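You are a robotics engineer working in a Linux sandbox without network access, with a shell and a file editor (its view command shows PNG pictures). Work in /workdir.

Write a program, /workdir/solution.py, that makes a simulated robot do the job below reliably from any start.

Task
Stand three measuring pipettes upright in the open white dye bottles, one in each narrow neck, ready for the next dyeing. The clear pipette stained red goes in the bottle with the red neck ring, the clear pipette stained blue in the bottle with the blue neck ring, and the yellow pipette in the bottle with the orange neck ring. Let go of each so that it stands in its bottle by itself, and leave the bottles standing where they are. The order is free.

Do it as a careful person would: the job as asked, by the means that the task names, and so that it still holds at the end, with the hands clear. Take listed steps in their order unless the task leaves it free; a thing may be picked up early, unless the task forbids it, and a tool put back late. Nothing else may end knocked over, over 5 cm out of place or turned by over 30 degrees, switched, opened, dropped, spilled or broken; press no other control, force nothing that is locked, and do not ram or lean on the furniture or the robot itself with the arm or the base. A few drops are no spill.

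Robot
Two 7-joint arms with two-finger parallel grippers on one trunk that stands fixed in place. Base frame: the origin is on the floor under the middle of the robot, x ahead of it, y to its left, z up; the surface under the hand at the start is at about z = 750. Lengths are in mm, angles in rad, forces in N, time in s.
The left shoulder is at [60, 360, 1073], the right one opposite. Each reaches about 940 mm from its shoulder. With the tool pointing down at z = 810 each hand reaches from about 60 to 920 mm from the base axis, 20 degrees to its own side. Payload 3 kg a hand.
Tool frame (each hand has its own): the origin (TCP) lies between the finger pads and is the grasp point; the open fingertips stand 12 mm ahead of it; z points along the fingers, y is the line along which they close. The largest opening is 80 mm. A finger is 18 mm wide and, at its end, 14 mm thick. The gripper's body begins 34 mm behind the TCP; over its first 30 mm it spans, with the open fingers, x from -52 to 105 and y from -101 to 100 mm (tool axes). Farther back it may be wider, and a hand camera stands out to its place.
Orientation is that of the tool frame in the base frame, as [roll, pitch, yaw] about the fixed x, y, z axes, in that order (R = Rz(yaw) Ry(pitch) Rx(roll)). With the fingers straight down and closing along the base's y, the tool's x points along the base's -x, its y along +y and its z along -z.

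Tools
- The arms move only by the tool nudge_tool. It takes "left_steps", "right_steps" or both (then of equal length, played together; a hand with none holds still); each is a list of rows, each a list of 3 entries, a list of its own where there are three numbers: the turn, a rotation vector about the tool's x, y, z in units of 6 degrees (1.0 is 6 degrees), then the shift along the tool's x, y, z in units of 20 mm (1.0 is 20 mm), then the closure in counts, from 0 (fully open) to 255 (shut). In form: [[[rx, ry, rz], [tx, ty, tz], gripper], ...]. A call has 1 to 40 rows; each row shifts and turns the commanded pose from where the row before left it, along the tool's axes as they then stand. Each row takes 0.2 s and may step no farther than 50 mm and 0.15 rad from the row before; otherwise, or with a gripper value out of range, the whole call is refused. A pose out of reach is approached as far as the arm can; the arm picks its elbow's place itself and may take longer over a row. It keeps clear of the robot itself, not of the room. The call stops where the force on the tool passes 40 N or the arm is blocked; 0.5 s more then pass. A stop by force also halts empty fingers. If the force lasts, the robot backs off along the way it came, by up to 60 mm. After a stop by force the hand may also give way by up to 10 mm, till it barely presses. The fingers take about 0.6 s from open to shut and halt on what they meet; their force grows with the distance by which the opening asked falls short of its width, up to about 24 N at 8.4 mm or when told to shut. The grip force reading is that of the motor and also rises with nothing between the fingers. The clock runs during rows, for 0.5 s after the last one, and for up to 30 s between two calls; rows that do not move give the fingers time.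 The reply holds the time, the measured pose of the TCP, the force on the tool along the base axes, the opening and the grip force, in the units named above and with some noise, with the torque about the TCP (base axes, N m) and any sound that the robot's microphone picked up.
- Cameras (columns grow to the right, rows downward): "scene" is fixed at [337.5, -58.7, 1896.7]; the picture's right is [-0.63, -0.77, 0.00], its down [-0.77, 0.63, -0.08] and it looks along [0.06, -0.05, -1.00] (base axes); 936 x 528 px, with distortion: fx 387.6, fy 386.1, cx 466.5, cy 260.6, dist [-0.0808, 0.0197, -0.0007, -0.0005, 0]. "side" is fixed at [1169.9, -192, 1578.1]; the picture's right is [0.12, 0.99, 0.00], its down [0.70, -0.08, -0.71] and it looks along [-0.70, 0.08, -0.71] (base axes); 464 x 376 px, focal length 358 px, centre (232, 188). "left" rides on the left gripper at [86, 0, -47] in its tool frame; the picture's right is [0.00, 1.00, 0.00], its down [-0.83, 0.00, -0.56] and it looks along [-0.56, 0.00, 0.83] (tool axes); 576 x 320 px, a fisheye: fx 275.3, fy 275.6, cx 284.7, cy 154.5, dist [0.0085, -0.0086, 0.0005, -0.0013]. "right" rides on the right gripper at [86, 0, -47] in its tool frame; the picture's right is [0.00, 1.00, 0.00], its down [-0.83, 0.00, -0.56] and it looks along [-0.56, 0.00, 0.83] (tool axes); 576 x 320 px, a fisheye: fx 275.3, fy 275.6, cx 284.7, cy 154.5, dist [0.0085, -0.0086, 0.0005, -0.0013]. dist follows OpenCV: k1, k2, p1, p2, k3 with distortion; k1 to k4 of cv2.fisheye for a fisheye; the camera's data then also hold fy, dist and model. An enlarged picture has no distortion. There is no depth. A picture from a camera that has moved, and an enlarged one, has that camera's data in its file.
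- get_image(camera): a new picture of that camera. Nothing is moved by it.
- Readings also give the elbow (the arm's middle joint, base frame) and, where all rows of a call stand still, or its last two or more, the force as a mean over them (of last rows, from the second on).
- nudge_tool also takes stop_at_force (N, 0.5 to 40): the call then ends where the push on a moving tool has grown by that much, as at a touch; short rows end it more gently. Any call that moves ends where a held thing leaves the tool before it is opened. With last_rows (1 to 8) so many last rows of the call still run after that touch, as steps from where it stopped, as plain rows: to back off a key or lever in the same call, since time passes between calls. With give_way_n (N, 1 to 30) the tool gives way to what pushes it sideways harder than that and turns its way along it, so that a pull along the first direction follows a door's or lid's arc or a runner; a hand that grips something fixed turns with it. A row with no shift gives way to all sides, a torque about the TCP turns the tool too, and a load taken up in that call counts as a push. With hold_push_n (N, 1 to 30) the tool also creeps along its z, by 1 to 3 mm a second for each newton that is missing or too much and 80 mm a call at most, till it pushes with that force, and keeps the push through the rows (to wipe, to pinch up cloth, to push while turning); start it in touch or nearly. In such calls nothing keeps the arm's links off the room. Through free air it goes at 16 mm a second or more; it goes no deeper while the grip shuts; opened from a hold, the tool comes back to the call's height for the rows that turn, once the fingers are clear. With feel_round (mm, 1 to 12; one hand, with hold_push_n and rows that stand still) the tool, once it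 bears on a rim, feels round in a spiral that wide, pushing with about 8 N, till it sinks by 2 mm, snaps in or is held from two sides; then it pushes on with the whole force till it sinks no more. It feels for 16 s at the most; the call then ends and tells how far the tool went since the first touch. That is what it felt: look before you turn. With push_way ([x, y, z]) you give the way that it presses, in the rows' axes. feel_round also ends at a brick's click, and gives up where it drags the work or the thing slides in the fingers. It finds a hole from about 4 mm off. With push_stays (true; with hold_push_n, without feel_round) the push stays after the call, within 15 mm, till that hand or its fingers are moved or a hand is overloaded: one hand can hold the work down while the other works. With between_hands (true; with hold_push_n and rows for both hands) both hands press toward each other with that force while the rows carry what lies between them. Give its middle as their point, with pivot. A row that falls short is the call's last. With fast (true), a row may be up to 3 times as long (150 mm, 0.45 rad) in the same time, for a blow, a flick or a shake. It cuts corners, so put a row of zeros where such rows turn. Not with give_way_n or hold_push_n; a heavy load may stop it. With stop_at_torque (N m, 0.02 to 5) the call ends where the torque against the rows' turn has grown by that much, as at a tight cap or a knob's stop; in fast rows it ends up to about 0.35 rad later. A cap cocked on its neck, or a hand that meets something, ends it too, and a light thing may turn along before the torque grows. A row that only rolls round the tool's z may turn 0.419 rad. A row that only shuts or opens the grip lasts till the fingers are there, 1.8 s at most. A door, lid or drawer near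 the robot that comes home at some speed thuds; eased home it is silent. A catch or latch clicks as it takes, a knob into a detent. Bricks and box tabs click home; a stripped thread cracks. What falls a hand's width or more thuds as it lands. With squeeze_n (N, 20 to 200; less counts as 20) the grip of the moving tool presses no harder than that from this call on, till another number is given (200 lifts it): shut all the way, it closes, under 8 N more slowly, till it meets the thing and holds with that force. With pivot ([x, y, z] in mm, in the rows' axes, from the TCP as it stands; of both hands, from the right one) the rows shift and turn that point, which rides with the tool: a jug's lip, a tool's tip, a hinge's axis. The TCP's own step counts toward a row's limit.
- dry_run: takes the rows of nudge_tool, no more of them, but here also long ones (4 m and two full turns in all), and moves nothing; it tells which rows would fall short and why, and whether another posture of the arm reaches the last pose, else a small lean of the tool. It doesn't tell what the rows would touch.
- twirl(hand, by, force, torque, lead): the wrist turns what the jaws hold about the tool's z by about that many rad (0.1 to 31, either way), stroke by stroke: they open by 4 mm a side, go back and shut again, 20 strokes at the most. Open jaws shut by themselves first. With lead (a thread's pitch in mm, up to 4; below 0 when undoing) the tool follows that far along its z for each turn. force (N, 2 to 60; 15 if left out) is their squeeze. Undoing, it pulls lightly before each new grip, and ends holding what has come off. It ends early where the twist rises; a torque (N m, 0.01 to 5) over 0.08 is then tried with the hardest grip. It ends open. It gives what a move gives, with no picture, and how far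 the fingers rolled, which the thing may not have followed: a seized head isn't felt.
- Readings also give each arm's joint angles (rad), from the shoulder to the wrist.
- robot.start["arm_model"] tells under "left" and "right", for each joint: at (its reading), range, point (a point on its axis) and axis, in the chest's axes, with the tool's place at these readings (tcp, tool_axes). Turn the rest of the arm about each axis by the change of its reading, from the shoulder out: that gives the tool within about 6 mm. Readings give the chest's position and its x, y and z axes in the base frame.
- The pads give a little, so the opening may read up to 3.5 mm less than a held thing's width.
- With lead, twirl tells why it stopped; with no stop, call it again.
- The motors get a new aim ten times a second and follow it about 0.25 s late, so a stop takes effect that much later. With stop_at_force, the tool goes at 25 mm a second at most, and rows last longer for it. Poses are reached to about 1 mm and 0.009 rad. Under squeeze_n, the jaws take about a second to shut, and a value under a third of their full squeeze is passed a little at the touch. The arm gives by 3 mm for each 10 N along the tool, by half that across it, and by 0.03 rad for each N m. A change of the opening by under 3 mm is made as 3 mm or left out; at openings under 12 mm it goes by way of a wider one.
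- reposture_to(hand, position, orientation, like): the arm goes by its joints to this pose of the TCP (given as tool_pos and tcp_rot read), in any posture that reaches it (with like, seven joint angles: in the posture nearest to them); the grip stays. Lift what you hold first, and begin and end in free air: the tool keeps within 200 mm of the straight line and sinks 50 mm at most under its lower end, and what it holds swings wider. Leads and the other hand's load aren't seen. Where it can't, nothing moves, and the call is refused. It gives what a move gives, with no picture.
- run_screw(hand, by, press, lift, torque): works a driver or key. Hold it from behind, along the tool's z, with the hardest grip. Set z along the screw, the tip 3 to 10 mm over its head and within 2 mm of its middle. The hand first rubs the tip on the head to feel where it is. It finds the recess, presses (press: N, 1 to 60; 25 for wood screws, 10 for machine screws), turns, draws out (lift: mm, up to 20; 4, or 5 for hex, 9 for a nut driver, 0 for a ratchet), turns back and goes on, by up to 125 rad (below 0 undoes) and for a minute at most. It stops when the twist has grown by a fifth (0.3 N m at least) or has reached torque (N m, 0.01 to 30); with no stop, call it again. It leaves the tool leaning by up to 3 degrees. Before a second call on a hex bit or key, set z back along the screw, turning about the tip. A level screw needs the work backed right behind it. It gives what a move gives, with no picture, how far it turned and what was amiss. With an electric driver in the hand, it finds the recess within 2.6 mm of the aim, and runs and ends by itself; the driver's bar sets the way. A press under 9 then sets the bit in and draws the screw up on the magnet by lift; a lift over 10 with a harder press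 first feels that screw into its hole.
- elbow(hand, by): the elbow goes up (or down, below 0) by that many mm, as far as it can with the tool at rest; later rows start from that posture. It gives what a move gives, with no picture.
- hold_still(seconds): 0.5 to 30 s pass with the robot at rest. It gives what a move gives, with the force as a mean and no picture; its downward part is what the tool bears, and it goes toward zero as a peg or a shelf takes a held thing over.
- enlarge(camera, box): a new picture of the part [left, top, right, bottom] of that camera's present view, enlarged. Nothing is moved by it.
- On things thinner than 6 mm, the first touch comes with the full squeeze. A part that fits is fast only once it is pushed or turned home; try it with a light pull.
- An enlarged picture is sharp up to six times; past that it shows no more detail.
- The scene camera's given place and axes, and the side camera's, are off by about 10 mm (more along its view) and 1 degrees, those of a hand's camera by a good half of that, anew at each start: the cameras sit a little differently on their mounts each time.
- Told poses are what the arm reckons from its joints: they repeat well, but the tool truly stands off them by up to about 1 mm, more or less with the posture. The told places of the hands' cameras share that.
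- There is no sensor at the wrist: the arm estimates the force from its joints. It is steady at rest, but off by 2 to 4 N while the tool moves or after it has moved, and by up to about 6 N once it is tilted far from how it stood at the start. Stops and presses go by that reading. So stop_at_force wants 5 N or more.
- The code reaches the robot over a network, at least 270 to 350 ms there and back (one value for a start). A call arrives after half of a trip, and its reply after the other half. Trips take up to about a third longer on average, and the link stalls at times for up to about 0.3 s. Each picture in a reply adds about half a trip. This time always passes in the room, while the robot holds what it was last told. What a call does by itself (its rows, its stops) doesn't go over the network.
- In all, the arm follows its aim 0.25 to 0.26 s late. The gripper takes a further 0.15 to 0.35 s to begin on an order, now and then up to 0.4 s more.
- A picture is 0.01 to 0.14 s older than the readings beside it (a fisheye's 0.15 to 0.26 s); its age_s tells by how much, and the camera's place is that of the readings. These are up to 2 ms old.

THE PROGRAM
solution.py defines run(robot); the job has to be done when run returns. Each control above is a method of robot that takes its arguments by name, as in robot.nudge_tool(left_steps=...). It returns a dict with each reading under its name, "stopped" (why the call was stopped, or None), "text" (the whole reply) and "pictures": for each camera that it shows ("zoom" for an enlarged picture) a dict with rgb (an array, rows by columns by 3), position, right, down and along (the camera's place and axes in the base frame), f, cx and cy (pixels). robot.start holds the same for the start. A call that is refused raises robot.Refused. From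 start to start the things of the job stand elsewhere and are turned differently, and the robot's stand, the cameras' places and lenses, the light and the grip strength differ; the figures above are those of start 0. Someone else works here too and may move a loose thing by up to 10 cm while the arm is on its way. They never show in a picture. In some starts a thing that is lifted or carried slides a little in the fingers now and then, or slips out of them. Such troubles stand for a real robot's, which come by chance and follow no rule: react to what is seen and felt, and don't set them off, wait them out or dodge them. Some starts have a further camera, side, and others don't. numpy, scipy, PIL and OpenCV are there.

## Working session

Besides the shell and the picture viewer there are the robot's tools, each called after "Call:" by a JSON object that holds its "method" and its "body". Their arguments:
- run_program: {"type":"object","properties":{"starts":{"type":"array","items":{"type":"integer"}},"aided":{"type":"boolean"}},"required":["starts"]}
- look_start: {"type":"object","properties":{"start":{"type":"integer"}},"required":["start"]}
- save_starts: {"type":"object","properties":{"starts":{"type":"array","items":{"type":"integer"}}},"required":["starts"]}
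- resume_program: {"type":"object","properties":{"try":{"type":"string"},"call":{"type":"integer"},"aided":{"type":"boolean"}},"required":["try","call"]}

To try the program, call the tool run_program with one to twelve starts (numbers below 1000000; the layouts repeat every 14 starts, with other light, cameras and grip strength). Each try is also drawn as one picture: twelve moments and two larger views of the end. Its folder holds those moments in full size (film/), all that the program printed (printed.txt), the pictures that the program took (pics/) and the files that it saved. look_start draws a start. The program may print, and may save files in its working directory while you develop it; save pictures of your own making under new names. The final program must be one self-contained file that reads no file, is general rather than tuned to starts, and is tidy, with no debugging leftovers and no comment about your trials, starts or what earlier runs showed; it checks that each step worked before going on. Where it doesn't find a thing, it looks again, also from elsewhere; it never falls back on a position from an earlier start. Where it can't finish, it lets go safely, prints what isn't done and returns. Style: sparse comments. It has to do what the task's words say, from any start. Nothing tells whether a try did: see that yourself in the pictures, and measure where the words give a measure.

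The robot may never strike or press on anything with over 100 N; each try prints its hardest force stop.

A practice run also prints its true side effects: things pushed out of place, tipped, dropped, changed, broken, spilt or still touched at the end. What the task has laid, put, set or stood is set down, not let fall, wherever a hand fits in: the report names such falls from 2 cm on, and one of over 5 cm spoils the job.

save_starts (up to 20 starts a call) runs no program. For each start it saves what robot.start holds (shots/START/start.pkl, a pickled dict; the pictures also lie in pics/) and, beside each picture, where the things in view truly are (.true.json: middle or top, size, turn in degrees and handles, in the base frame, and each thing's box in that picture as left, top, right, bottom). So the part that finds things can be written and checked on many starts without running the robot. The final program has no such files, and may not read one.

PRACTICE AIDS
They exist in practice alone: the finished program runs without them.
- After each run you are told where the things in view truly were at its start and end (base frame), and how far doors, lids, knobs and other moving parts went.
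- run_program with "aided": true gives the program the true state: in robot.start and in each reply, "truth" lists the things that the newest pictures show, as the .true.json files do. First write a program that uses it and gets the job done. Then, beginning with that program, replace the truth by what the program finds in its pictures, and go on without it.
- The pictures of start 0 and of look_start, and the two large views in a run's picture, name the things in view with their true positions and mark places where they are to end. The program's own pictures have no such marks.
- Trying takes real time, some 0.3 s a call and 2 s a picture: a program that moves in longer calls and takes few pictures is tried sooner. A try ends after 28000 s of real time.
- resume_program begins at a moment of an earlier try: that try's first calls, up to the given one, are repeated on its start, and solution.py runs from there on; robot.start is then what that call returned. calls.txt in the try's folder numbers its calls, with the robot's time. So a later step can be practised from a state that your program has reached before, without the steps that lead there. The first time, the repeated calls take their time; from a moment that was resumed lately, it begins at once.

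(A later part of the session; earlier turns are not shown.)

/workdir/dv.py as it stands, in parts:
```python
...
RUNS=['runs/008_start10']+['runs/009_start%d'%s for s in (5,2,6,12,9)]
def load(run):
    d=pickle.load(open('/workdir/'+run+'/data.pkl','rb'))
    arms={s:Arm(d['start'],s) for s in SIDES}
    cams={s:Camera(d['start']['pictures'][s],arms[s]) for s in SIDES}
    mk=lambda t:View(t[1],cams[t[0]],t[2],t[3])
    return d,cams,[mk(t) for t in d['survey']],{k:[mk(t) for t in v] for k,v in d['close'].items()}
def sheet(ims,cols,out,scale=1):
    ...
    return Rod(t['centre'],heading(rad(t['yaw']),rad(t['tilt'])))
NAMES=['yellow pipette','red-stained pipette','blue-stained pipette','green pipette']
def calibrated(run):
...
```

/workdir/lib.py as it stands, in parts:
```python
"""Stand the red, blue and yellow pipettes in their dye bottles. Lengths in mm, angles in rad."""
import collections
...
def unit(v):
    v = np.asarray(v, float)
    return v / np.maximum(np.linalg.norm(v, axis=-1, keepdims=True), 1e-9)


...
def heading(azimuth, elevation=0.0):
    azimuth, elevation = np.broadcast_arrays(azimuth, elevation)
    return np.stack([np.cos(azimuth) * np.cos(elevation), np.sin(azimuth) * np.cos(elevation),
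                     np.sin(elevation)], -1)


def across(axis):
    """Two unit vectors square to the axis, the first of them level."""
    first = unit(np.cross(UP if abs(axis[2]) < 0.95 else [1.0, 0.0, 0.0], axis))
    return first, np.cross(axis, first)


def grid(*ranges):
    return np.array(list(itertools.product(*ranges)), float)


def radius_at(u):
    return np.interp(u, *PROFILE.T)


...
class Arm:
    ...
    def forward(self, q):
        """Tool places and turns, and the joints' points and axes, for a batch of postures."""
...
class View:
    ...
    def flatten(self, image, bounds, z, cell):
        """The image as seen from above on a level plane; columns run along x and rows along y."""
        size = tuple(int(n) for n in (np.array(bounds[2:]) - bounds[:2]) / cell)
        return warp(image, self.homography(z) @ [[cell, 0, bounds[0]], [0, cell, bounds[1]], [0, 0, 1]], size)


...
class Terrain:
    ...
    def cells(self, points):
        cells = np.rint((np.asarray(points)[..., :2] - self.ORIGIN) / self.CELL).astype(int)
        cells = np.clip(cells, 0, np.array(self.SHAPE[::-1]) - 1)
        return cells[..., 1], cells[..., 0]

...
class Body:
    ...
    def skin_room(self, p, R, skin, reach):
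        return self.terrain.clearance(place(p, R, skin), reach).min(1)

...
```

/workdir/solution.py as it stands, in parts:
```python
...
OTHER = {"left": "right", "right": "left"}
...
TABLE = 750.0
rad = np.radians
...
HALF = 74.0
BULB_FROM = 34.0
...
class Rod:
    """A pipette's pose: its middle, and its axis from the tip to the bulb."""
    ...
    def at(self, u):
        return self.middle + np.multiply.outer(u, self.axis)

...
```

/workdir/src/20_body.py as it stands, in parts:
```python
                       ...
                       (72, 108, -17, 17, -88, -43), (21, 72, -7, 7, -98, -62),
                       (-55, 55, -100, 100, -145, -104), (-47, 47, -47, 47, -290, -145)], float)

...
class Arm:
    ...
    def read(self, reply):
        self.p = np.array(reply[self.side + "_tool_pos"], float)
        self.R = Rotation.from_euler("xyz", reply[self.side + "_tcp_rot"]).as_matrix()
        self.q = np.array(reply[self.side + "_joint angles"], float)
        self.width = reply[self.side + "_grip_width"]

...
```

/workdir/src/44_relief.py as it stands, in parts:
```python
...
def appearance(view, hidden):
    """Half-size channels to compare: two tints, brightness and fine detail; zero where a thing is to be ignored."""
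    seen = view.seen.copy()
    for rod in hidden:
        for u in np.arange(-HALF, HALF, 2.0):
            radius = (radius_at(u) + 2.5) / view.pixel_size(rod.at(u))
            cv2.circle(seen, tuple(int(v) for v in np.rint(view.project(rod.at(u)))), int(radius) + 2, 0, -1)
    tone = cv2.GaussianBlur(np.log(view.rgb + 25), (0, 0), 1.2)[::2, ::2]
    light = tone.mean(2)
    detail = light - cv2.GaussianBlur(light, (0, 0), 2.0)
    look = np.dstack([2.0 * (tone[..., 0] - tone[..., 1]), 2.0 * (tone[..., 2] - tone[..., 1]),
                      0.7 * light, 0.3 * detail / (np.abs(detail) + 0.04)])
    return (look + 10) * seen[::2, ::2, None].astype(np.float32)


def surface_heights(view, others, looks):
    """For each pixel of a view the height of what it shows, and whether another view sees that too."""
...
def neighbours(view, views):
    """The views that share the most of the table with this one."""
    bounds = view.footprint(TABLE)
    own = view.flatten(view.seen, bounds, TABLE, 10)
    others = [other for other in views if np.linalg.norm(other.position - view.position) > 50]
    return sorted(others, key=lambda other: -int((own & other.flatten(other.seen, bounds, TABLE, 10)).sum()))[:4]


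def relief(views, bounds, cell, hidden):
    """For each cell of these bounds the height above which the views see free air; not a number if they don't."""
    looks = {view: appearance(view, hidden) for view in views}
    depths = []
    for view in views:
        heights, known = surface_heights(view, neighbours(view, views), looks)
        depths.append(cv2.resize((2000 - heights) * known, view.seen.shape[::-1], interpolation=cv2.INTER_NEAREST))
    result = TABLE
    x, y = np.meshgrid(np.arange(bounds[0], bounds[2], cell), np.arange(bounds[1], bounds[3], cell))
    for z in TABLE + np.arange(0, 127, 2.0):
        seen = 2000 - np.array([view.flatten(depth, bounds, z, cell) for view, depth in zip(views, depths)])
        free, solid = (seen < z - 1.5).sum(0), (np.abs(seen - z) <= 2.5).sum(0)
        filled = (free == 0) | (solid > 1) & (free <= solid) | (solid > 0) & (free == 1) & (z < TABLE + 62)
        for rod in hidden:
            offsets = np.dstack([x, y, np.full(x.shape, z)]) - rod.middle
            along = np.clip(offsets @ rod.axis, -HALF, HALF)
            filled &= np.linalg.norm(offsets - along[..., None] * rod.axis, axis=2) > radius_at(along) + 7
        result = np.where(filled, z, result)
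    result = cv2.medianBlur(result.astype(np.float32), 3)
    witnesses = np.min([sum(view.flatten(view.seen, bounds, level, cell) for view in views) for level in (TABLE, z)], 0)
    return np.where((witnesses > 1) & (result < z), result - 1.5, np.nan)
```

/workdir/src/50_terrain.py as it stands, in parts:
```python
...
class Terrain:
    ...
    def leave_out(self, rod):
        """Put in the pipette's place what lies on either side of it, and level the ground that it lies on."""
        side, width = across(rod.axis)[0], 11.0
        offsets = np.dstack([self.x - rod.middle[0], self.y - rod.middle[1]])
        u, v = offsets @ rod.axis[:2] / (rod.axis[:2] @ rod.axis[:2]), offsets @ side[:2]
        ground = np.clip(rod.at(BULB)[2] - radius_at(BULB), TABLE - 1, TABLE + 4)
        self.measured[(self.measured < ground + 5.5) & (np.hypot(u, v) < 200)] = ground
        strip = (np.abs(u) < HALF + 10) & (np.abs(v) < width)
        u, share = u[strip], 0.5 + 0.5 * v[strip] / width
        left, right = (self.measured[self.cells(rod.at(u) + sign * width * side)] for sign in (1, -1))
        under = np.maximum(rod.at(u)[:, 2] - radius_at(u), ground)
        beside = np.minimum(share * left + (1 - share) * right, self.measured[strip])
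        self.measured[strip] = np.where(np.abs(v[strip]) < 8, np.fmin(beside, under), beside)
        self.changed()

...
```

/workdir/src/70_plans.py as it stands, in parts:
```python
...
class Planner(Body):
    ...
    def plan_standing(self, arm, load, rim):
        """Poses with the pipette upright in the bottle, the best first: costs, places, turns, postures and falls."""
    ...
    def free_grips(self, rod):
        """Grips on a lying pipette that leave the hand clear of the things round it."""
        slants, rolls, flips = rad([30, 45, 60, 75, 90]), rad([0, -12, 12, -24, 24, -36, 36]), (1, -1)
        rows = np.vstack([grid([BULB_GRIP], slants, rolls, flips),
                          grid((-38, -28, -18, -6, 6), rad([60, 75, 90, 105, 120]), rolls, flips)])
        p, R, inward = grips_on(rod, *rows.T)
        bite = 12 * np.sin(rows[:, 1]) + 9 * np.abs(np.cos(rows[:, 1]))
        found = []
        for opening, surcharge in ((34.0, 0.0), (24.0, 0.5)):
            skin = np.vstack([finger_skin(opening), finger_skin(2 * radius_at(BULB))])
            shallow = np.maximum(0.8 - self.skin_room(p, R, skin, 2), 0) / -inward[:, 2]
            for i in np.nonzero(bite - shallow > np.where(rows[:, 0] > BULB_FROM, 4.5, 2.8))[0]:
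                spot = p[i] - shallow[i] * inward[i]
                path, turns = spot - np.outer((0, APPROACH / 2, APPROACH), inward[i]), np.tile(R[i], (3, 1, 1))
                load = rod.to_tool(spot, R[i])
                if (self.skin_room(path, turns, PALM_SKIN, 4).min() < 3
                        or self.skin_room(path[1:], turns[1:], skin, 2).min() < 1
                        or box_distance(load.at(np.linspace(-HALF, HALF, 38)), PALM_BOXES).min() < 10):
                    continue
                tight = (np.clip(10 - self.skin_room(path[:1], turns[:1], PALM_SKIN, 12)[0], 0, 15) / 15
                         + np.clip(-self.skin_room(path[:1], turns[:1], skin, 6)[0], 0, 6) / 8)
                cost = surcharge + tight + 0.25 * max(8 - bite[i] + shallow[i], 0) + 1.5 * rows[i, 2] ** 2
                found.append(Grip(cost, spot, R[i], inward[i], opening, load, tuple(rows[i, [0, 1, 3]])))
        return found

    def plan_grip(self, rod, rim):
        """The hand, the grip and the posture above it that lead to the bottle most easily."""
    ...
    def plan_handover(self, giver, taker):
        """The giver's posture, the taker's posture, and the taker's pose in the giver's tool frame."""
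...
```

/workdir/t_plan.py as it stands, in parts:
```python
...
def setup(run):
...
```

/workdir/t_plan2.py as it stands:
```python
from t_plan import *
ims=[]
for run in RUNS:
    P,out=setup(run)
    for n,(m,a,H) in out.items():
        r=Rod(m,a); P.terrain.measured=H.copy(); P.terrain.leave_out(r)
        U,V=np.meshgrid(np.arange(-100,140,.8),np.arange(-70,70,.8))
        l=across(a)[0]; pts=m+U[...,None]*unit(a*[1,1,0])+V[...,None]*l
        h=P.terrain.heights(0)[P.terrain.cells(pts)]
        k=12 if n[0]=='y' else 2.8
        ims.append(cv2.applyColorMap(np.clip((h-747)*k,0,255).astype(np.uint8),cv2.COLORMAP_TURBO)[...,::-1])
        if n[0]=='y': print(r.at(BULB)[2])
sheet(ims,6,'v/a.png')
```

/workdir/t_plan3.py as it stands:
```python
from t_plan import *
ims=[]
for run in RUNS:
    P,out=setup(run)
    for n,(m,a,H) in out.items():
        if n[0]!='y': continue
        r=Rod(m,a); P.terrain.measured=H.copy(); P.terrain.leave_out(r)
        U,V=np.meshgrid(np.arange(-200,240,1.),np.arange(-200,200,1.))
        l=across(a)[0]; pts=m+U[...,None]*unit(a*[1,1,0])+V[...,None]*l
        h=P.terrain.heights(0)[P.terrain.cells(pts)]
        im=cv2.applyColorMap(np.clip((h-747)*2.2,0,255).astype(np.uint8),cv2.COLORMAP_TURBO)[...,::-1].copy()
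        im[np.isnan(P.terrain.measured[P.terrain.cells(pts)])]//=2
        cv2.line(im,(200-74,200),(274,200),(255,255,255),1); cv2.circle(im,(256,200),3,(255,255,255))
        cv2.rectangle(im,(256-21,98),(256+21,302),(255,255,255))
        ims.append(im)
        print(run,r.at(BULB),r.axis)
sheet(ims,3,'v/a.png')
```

View /workdir/v/a.png

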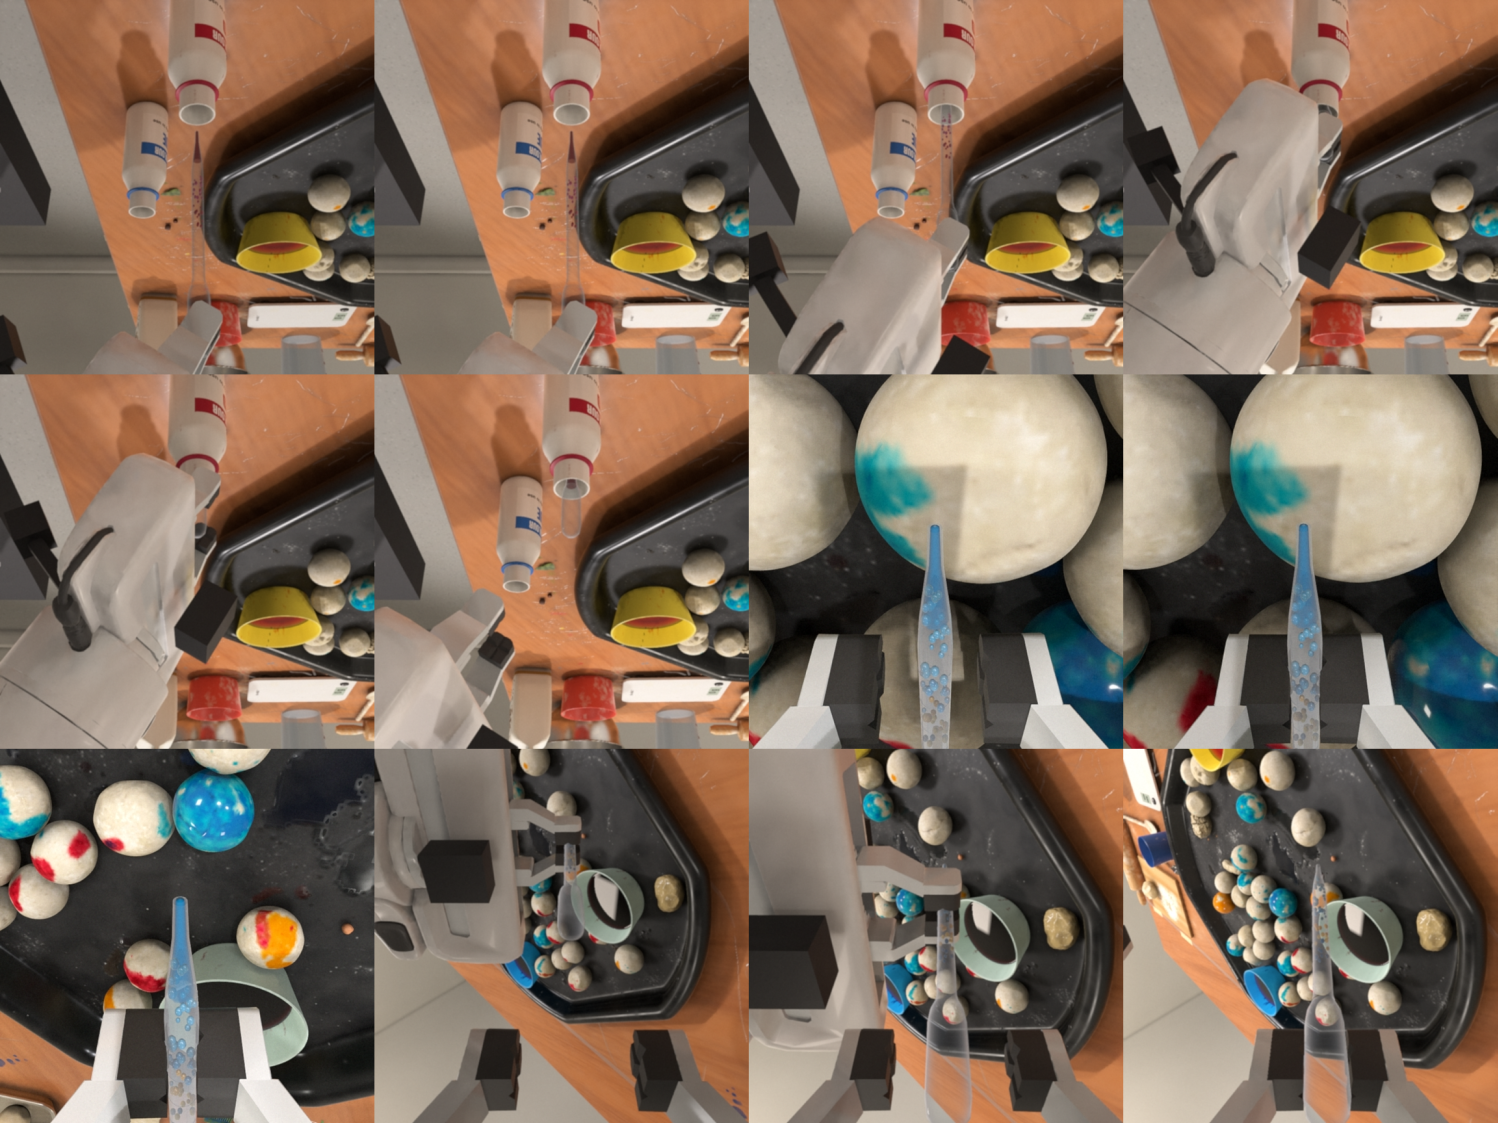

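View /workdir/start0/pics/000_side.png

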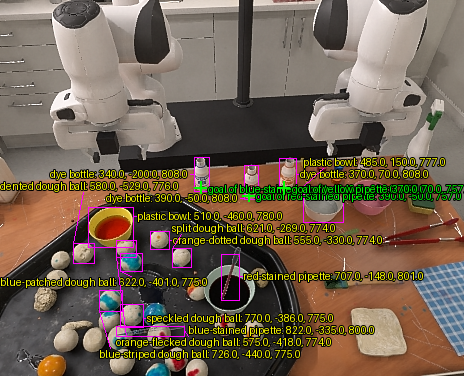

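```bash
cd /workdir && python - <<'EOF'
import re
p='src/44_relief.py'; s=open(p).read()
a=s.index('def relief(')
s=s[:a]+'''def relief(views, bounds, cell, hidden):
    """For each cell of these bounds the height above which the views see free air; not a number if they don't."""
    looks = {view: appearance(view, hidden) for view in views}
    depths = []
    for view in views:
        heights, known = surface_heights(view, neighbours(view, views), looks)
        depths.append(cv2.resize((2000 - heights) * known, view.seen.shape[::-1], interpolation=cv2.INTER_NEAREST))
    result, cleared = TABLE, False
    x, y = np.meshgrid(np.arange(bounds[0], bounds[2], cell), np.arange(bounds[1], bounds[3], cell))
    for z in TABLE + np.arange(0, 127, 2.0):
        seen = 2000 - np.array([view.flatten(depth, bounds, z, cell) for view, depth in zip(views, depths)])
        free, solid = (seen < z - 1.5).sum(0), (np.abs(seen - z) <= 2.5).sum(0)
        filled = (free == 0) & ~cleared | (solid > 1) & (free <= solid) | (solid > 0) & (free < 2) & (z < TABLE + 62)
        for rod in hidden:
            offsets = np.dstack([x, y, np.full(x.shape, z)]) - rod.middle
            along = np.clip(offsets @ rod.axis, -HALF, HALF)
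            filled &= np.linalg.norm(offsets - along[..., None] * rod.axis, axis=2) > radius_at(along) + 7
        cleared = ~filled & (cleared | (free > 1))
        result = np.where(filled, z, result)
    result = cv2.medianBlur(result.astype(np.float32), 3)
    return np.where(result < z, result - 1.5, np.nan)
'''
s=s.replace("result, cleared = TABLE, False","result, cleared = TABLE, np.False_")
open(p,'w').write(s)
p='src/20_body.py'; s=open(p).read()
s=s.replace("(-55, 55, -100, 100, -145, -104), (-47, 47, -47, 47, -290, -145)]","(-36, 36, -100, 100, -160, -110), (-47, 47, -47, 47, -290, -100)]")
open(p,'w').write(s)
EOF
rm runs/*/terr.pkl; time python t_plan3.py; cp v/a.png v/b.png; python t_plan2.py
```

```text
runs/008_start10 [707.74 185.25 754.25] [1.   0.02 0.03]
runs/009_start5 [312.59  -5.4  756.2 ] [-0.04 -1.    0.03]
runs/009_start2 [525.85 208.61 758.18] [-1.   -0.05  0.03]
runs/009_start6 [344.09 211.38 757.44] [-0.36  0.93  0.03]
runs/009_start12 [343.37 125.37 756.59] [ 0.14 -0.99  0.03]
runs/009_start9 [324.12  64.07 756.03] [ 0.2  -0.98  0.04]
754.2521083211265
756.1999760982832
758.1758084811969
757.44241448175
756.5905807494411
756.0255805234708
real	2m46.991s
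user	2m45.006s
sys	0m5.316s
```

View /workdir/v/b.png

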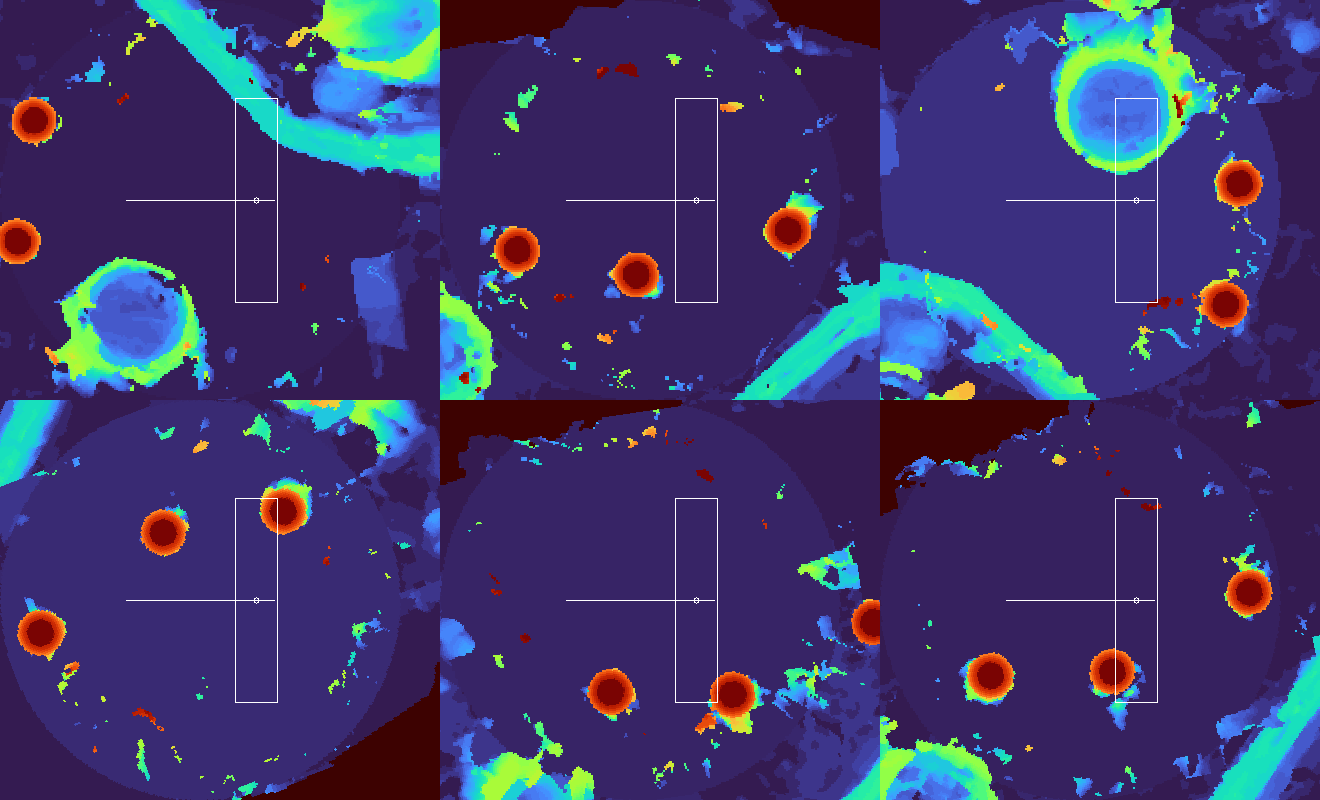

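View /workdir/v/a.png

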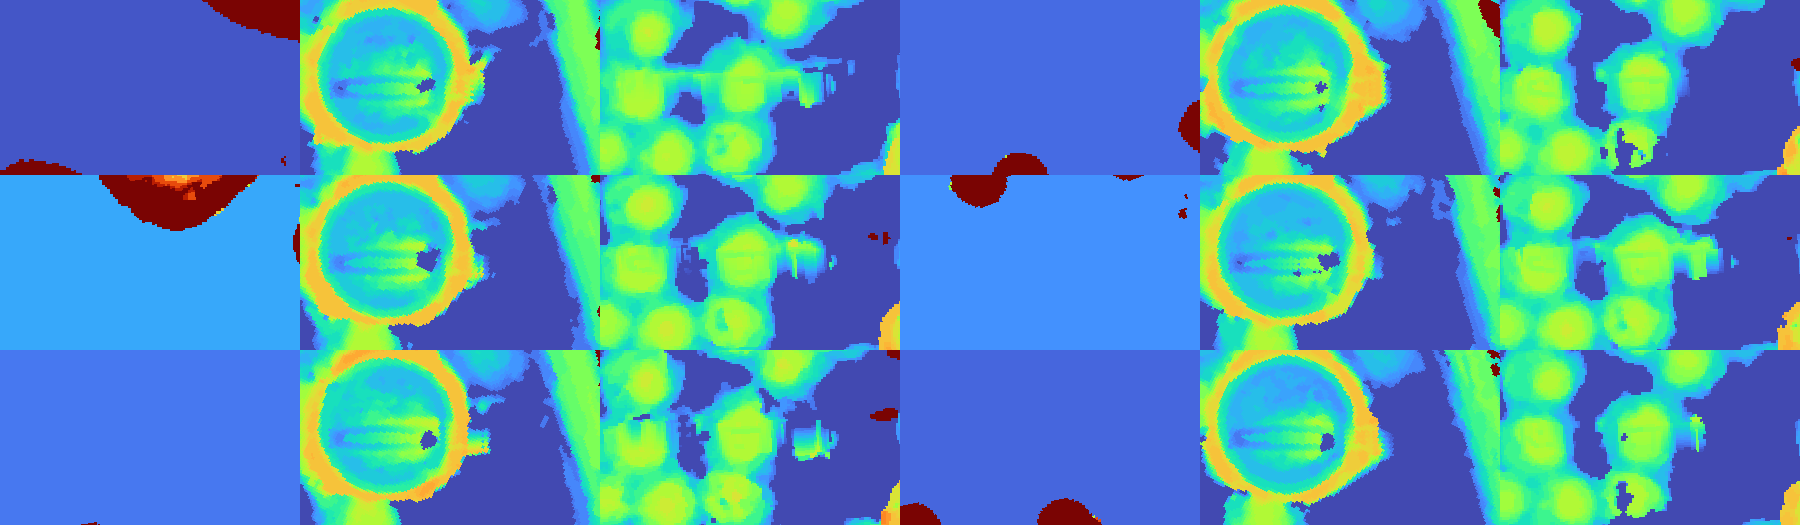

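```bash
cd /workdir && python - <<'EOF'
p='src/44_relief.py'; s=open(p).read()
a=s.index('    tone = cv2.GaussianBlur'); b=s.index('    look = np.dstack')
s=s[:a]+'''    weight = seen[..., None].astype(np.float32)

    def blurred(image, sigma):
        return cv2.GaussianBlur(image * weight, (0, 0), sigma) / (cv2.GaussianBlur(weight, (0, 0), sigma)[..., None] + 1e-6)

    tone, broad = (blurred(np.log(view.rgb + 25), sigma)[::2, ::2] for sigma in (1.2, 4.2))
    light, detail = tone.mean(2), (tone - broad).mean(2)
'''+s[b:]
s=s.replace("return (look + 10) * seen[::2, ::2, None].astype(np.float32)","return (look + 10) * weight[::2, ::2]")
a=s.index('    result, cleared = ')
s=s[:a]+'''    result, air = TABLE, 0.0
    x, y = np.meshgrid(np.arange(bounds[0], bounds[2], cell), np.arange(bounds[1], bounds[3], cell))
    for z in TABLE + np.arange(0, 127, 2.0):
        seen = 2000 - np.array([view.flatten(depth, bounds, z, cell) for view, depth in zip(views, depths)])
        free, solid = (seen < z - 1.5).sum(0), (np.abs(seen - z) <= 2.5).sum(0)
        standing = (free == 0) & (air < 8) | (solid > 0) & (free < 2) & (air < 8) & (z < TABLE + 62)
        filled = standing | (solid > 1) & (free <= solid) & (air < 56)
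        for rod in hidden:
            offsets = np.dstack([x, y, np.full(x.shape, z)]) - rod.middle
            along = np.clip(offsets @ rod.axis, -HALF, HALF)
            filled &= np.linalg.norm(offsets - along[..., None] * rod.axis, axis=2) > radius_at(along) + 7
        air = np.where(filled, 0.0, air + 2.0 * (free > 1))
        result = np.where(filled, z, result)
    result = cv2.medianBlur(result.astype(np.float32), 3)
    witnesses = np.min([sum(view.flatten(view.seen, bounds, level, cell) for view in views)
                        for level in (TABLE, TABLE + 60)], 0)
    return np.where((witnesses > 1) & (result < z), result - 1.5, np.nan)
'''
open(p,'w').write(s)
EOF
cat > t_terr.py <<'EOF'
from t_plan import *
import multiprocessing as mp, os
def f(run):
    cv2.setNumThreads(1)
    if os.path.exists(run+'/terr.pkl'): os.remove(run+'/terr.pkl')
    setup(run)
if __name__=='__main__':
    with mp.Pool(2) as p: p.map(f,RUNS,1)
EOF
time python t_terr.py; python t_plan3.py>/dev/null; cp v/a.png v/b.png; python t_plan2.py >/dev/null
```

```text
real	1m28.239s
user	2m45.269s
sys	0m5.370s
```

View /workdir/v/b.png

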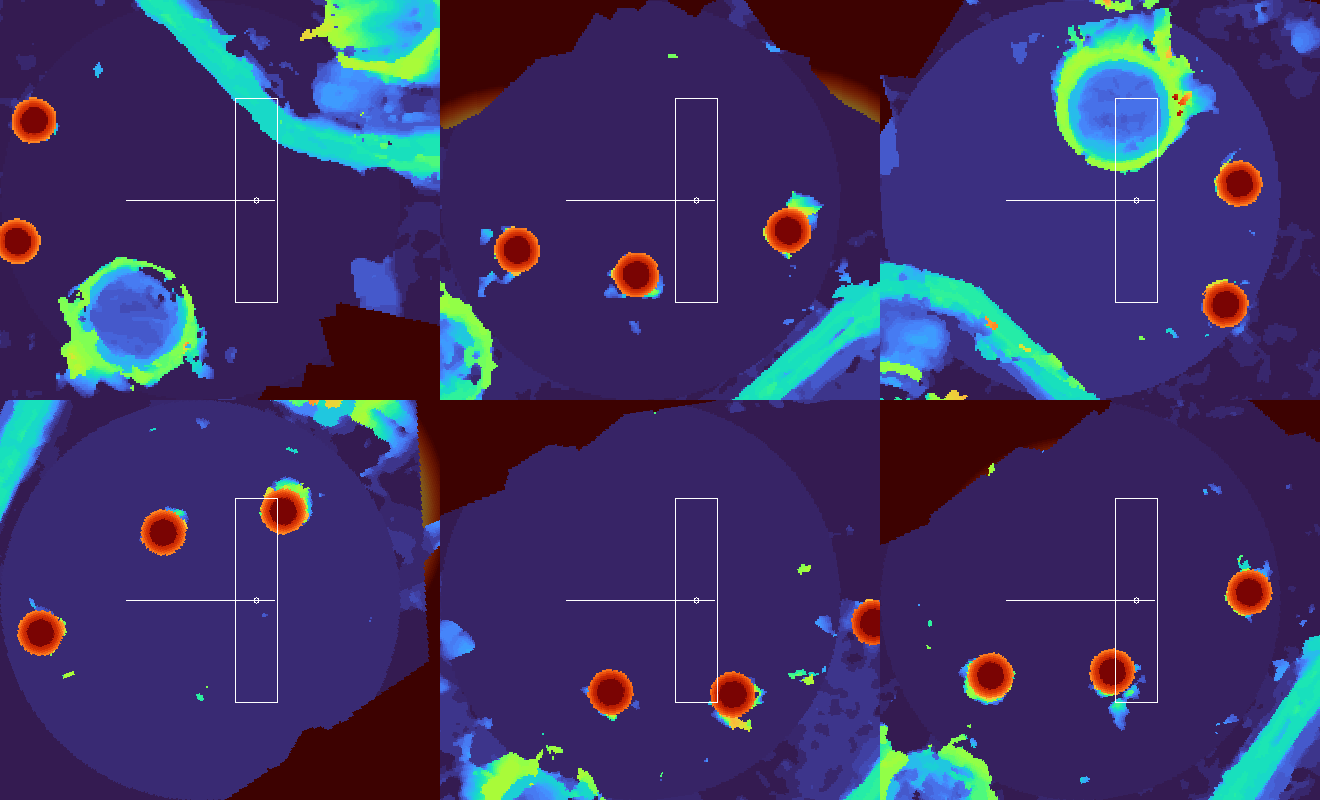

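View /workdir/v/a.png

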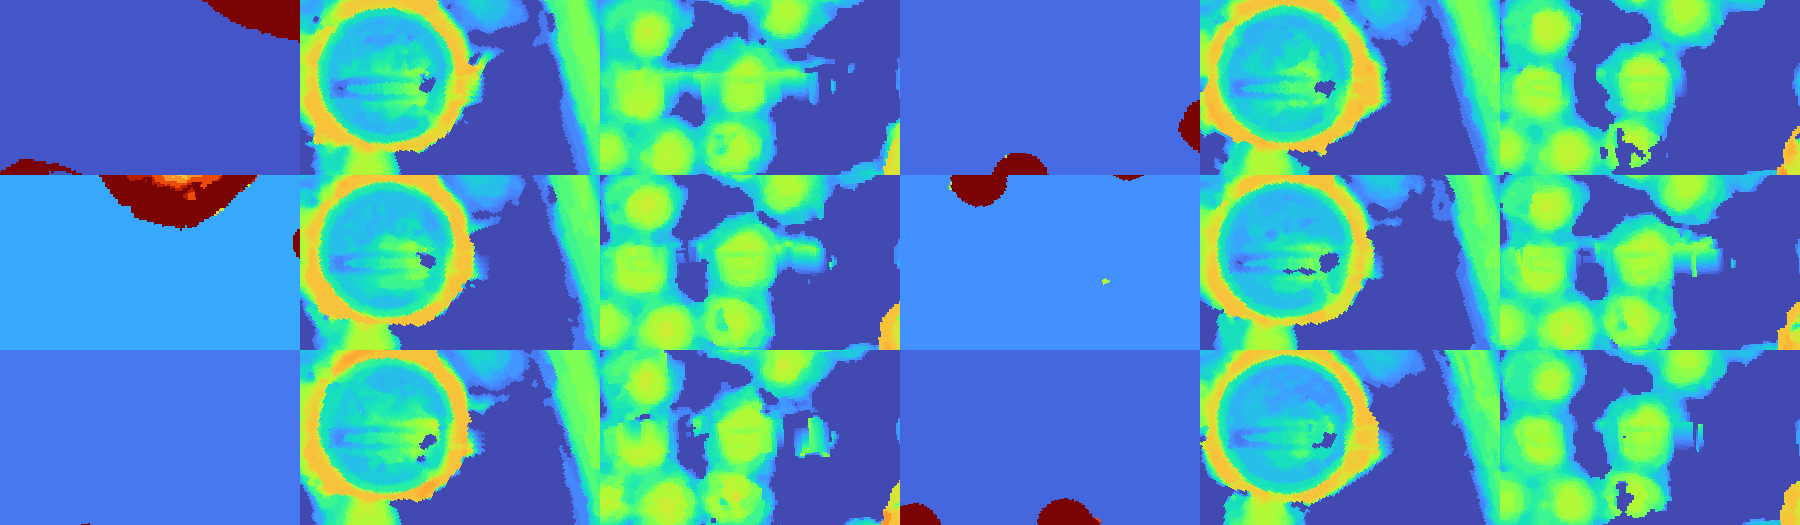

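```bash
cd /workdir && cat > t_lay.py <<'EOF'
from t_plan import *
import json,glob
def truth(s):
    T={}
    for f in sorted(glob.glob('shots/%d/**/*.true.json'%s,recursive=True)):
        d=json.load(open(f))
        for t in (d if isinstance(d,list) else d.get('things',d)): T[t['name']+str(t.get('centre',''))]=t
    return list(T.values())
if __name__=='__main__':
  for s in range(14):
    T=truth(s)
    g=lambda n:[t for t in T if t['name']==n]
    red=g('red-stained pipette')[0]['centre']; off=np.array(red[:2])-[707,-148]
    print(s,off,'bottles',sorted([list(np.array(t['centre'][:2])-off) for t in g('dye bottle')],key=lambda v:v[1]).__repr__().replace('np.float64',''),'yellow',[(np.array(t['centre'][:2])-off,t['yaw']) for t in g('yellow pipette')], 'blue',[(np.array(t['centre'][:2])-off,t['yaw']) for t in g('blue-stained pipette')],'green',[(np.array(t['centre'][:2])-off) for t in g('green pipette')])
EOF
python t_lay.py
```

```text
0 [0. 0.] bottles [[(340.0), (-200.0)], [(390.0), (-50.0)], [(370.0), (70.0)]] yellow [(array([316., 149.]), 173.0)] blue [(array([ 822., -335.]), 93.0)] green [array([587., 168.])]
1 [100. 149.] bottles [[(340.0), (-199.0)], [(390.0), (-49.0)], [(370.0), (71.0)], [(320.0), (351.0)]] yellow [] blue [(array([ 822., -335.]), 93.0)] green []
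2 [ 50. 150.] bottles [[(340.0), (-200.0)], [(390.0), (-50.0)], [(370.0), (70.0)]] yellow [(array([529.,  63.]), -177.0)] blue [(array([ 822., -335.]), 93.0)] green [array([587., 168.])]
3 [ 50. 149.] bottles [[(340.0), (-199.0)], [(390.0), (-49.0)], [(370.0), (71.0)]] yellow [(array([293.,   9.]), -62.0)] blue [(array([ 822., -335.]), 93.0)] green [array([587., 169.])]
4 [ 50. 149.] bottles [[(340.0), (-199.0)], [(390.0), (-49.0)], [(370.0), (71.0)]] yellow [(array([531.,  42.]), -169.0)] blue [(array([ 822., -335.]), 93.0)] green [array([587., 169.])]
5 [ 0. 99.] bottles [[(340.0), (-199.0)], [(390.0), (-49.0)], [(370.0), (71.0)]] yellow [(array([315., -51.]), -92.0)] blue [(array([ 822., -335.]), 93.0)] green []
6 [ 50. 199.] bottles [[(340.0), (-199.0)], [(390.0), (-49.0)], [(370.0), (71.0)]] yellow [(array([315., -38.]), 111.0)] blue [(array([ 822., -335.]), 93.0)] green []
7 [ 50. 150.] bottles [[(340.0), (-200.0)], [(390.0), (-50.0)], [(370.0), (70.0)]] yellow [(array([661.,  97.]), 95.0)] blue [(array([ 822., -335.]), 93.0)] green []
8 [  0. 150.] bottles [[(340.0), (-200.0)], [(390.0), (-50.0)], [(370.0), (70.0)]] yellow [(array([562.,  37.]), 173.0)] blue [(array([ 822., -335.]), 93.0)] green [array([587., 168.])]
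9 [  0. 150.] bottles [[(340.0), (-200.0)], [(390.0), (-50.0)], [(370.0), (70.0)]] yellow [(array([312., -33.]), -79.0)] blue [(array([ 822., -335.]), 93.0)] green []
10 [100. 150.] bottles [[(340.0), (-200.0)], [(390.0), (-50.0)], [(370.0), (70.0)]] yellow [(array([554.,  33.]), 1.0)] blue [(array([ 822., -335.]), 93.0)] green [array([587., 168.])]
11 [  0. 149.] bottles [[(340.0), (-199.0)], [(390.0), (-49.0)], [(370.0), (71.0)]] yellow [(array([503.,  46.]), 14.0)] blue [(array([ 822., -335.]), 93.0)] green []
12 [ 50. 150.] bottles [[(340.0), (-200.0)], [(390.0), (-50.0)], [(370.0), (70.0)]] yellow [(array([282.,  29.]), -82.0)] blue [(array([ 822., -335.]), 93.0)] green []
13 [100. 150.] bottles [[(340.0), (-200.0)], [(390.0), (-50.0)], [(370.0), (70.0)]] yellow [(array([636.,  71.]), 0.0)] blue [(array([ 822., -335.]), 93.0)] green []
```

```bash
cd /workdir && python - <<'EOF'
p='src/70_plans.py'; s=open(p).read()
s=s.replace("grid((-38, -28, -18, -6, 6), rad([60, 75, 90, 105, 120]), rolls, flips)])","grid(np.arange(-48, 23, 10), rad([60, 75, 90, 105, 120]), rolls, flips)])")
s=s.replace("shallow = np.maximum(0.8 - self.skin_room(p, R, skin, 2), 0)","shallow = np.maximum(0.5 - self.skin_room(p, R, skin, 2), 0)")
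s=s.replace("np.where(rows[:, 0] > BULB_FROM, 4.5, 2.8)","np.where(rows[:, 0] > BULB_FROM, 4.5, 2.4)")
open(p,'w').write(s)
p='src/50_terrain.py'; s=open(p).read()
s=s.replace("ground = np.clip(rod.at(BULB)[2] - radius_at(BULB), TABLE - 1, TABLE + 4)","ground = min(rod.at(BULB)[2] - radius_at(BULB), TABLE + 4)")
open(p,'w').write(s)
EOF
cat > t_lay2.py <<'EOF'
from t_lay import *
def composite():
    P,out=setup('runs/009_start2'); H=out['yellow pipette'][2].copy()
    P5,out5=setup('runs/009_start9'); H5=np.roll(out5['yellow pipette'][2],25,1)
    near=P.terrain.x<470
    H[near]=np.where(np.isnan(H5),H,H5)[near]
    H[(P.terrain.x<430)&(P.terrain.x>200)&(np.abs(P.terrain.y-150)<300)&np.isnan(H)]=750
    return P,H
def describe(P,r,rim):
    t=time.time()
    try:
        arm,g,q=P.plan_grip(r,rim)
        s='%s u=%d a=%d flip=%d roll=%d open=%d cost %.2f off %.1f'%(arm.side,g.kind[0],np.degrees(g.kind[1]),g.kind[2],np.degrees(np.arcsin(g.R[2,1])),g.opening,g.cost,np.linalg.norm(g.p-r.at(g.kind[0])))
        t=time.time()-t
        if g.kind[0]>34:
            c,p,R,q,fall=P.plan_standing(arm,g.load,rim); s+=' stand %.2f z=%s fall %.1f n=%d'%(c[0],R[0][:,2],fall[0],np.isfinite(c).sum())
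        else:
            arm.load=g.load; t2=time.time(); h=P.plan_handover(arm,P.arms[OTHER[arm.side]]); s+=' handover %.1fs %s'%(time.time()-t2,arm.forward(h[0])[0][0]); arm.load=None
    except Setback as e:
        s=str(e); t=0
        for a in P.arms.values(): a.load=None
    return '%.1fs '%t+s
if __name__=='__main__':
  P,H=composite(); B=dict(P.terrain.bottles)
  for s in range(14):
    T=truth(s); g=lambda n:[t for t in T if t['name']==n]
    if not g('yellow pipette'): continue
    off=np.array(g('red-stained pipette')[0]['centre'][:2])-[757,2]
    P.terrain.measured=np.roll(H,(int(round(off[1]/2)),int(round(off[0]/2))),(0,1)).copy()
    P.terrain.bottles={k:v+[*off,0] for k,v in B.items()}
    y=g('yellow pipette')[0]; r=Rod(np.array(y['centre'][:2]+[754.7]),heading(rad(y['yaw']),rad(1.9)))
    P.terrain.work=[r.middle]; P.terrain.leave_out(r)
    G=P.free_grips(r)
    print(s,describe(P,r,P.terrain.bottles['orange']),'| free',len(G),sorted({int(g.kind[0]) for g in G}))
EOF
python t_lay2.py
```

```text
0 0.4s right u=56 a=75 flip=1 roll=0 open=34 cost 0.44 off 7.7 stand 0.90 z=[-0.93  0.25 -0.26] fall 0.0 n=3 | free 4 [56]
2 0.5s left u=-48 a=105 flip=-1 roll=0 open=34 cost 1.76 off 11.5 handover 0.4s [485.24  71.9  931.54] | free 6 [-48, -38]
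3 0.0s no grip has room round the pipette | free 0 []
4 0.0s no grip has room round the pipette | free 0 []
5 0.0s no grip has room round the pipette | free 0 []
6 1.3s right u=12 a=90 flip=1 roll=0 open=34 cost 1.92 off 7.7 handover 0.3s [482.09 -29.59 977.54] | free 12 [2, 12, 22]
7 2.6s left u=-8 a=119 flip=-1 roll=0 open=34 cost 1.03 off 11.0 handover 0.4s [483.88  49.02 964.35] | free 70 [-48, -38, -28, -18, -8, 2, 12, 22]
8 0.4s left u=-48 a=75 flip=1 roll=0 open=24 cost 2.80 off 11.1 handover 0.4s [556.    76.56 950.63] | free 2 [-48]
9 1.7s right u=-28 a=90 flip=-1 roll=0 open=34 cost 1.58 off 9.0 handover 0.4s [485.13 -58.13 946.29] | free 16 [-48, -38, -28, -18]
10 0.0s no grip has room round the pipette | free 0 []
11 0.0s no grip has room round the pipette | free 0 []
12 0.0s no grip has room round the pipette | free 0 []
13 2.5s left u=-18 a=105 flip=-1 roll=0 open=34 cost 1.33 off 10.5 handover 0.4s [484.79  53.96 955.61] | free 46 [-38, -28, -18, -8, 2, 12, 22]
```

```bash
cd /workdir && cat > t_lay3.py <<'EOF'
from t_lay2 import *
P,H=composite(); B=dict(P.terrain.bottles); ims=[]
for s in (3,4,5,8,10,11,12,2):
    T=truth(s); g=lambda n:[t for t in T if t['name']==n]
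    off=np.array(g('red-stained pipette')[0]['centre'][:2])-[757,2]
    P.terrain.measured=np.roll(H,(int(round(off[1]/2)),int(round(off[0]/2))),(0,1)).copy()
    P.terrain.bottles={k:v+[*off,0] for k,v in B.items()}
    y=g('yellow pipette')[0]; r=Rod(np.array(y['centre'][:2]+[754.7]),heading(rad(y['yaw']),rad(1.9)))
    P.terrain.work=[r.middle]; P.terrain.leave_out(r); m,a=r.middle,r.axis
    U,V=np.meshgrid(np.arange(-180,180,1.),np.arange(-180,180,1.))
    l=across(a)[0]; pts=m+U[...,None]*unit(a*[1,1,0])+V[...,None]*l
    h=P.terrain.heights(0)[P.terrain.cells(pts)]
    im=cv2.applyColorMap(np.clip((h-747)*2.2,0,255).astype(np.uint8),cv2.COLORMAP_TURBO)[...,::-1].copy()
    cv2.line(im,(180-74,180),(254,180),(255,255,255),1); cv2.circle(im,(236,180),3,(255,255,255))
    cv2.rectangle(im,(236-21,78),(236+21,282),(255,255,255)); cv2.putText(im,str(s),(5,25),0,1,(255,255,255),2)
    ims.append(im)
sheet(ims,4,'v/a.png')
EOF
python t_lay3.py
```

```text
(no output)
```

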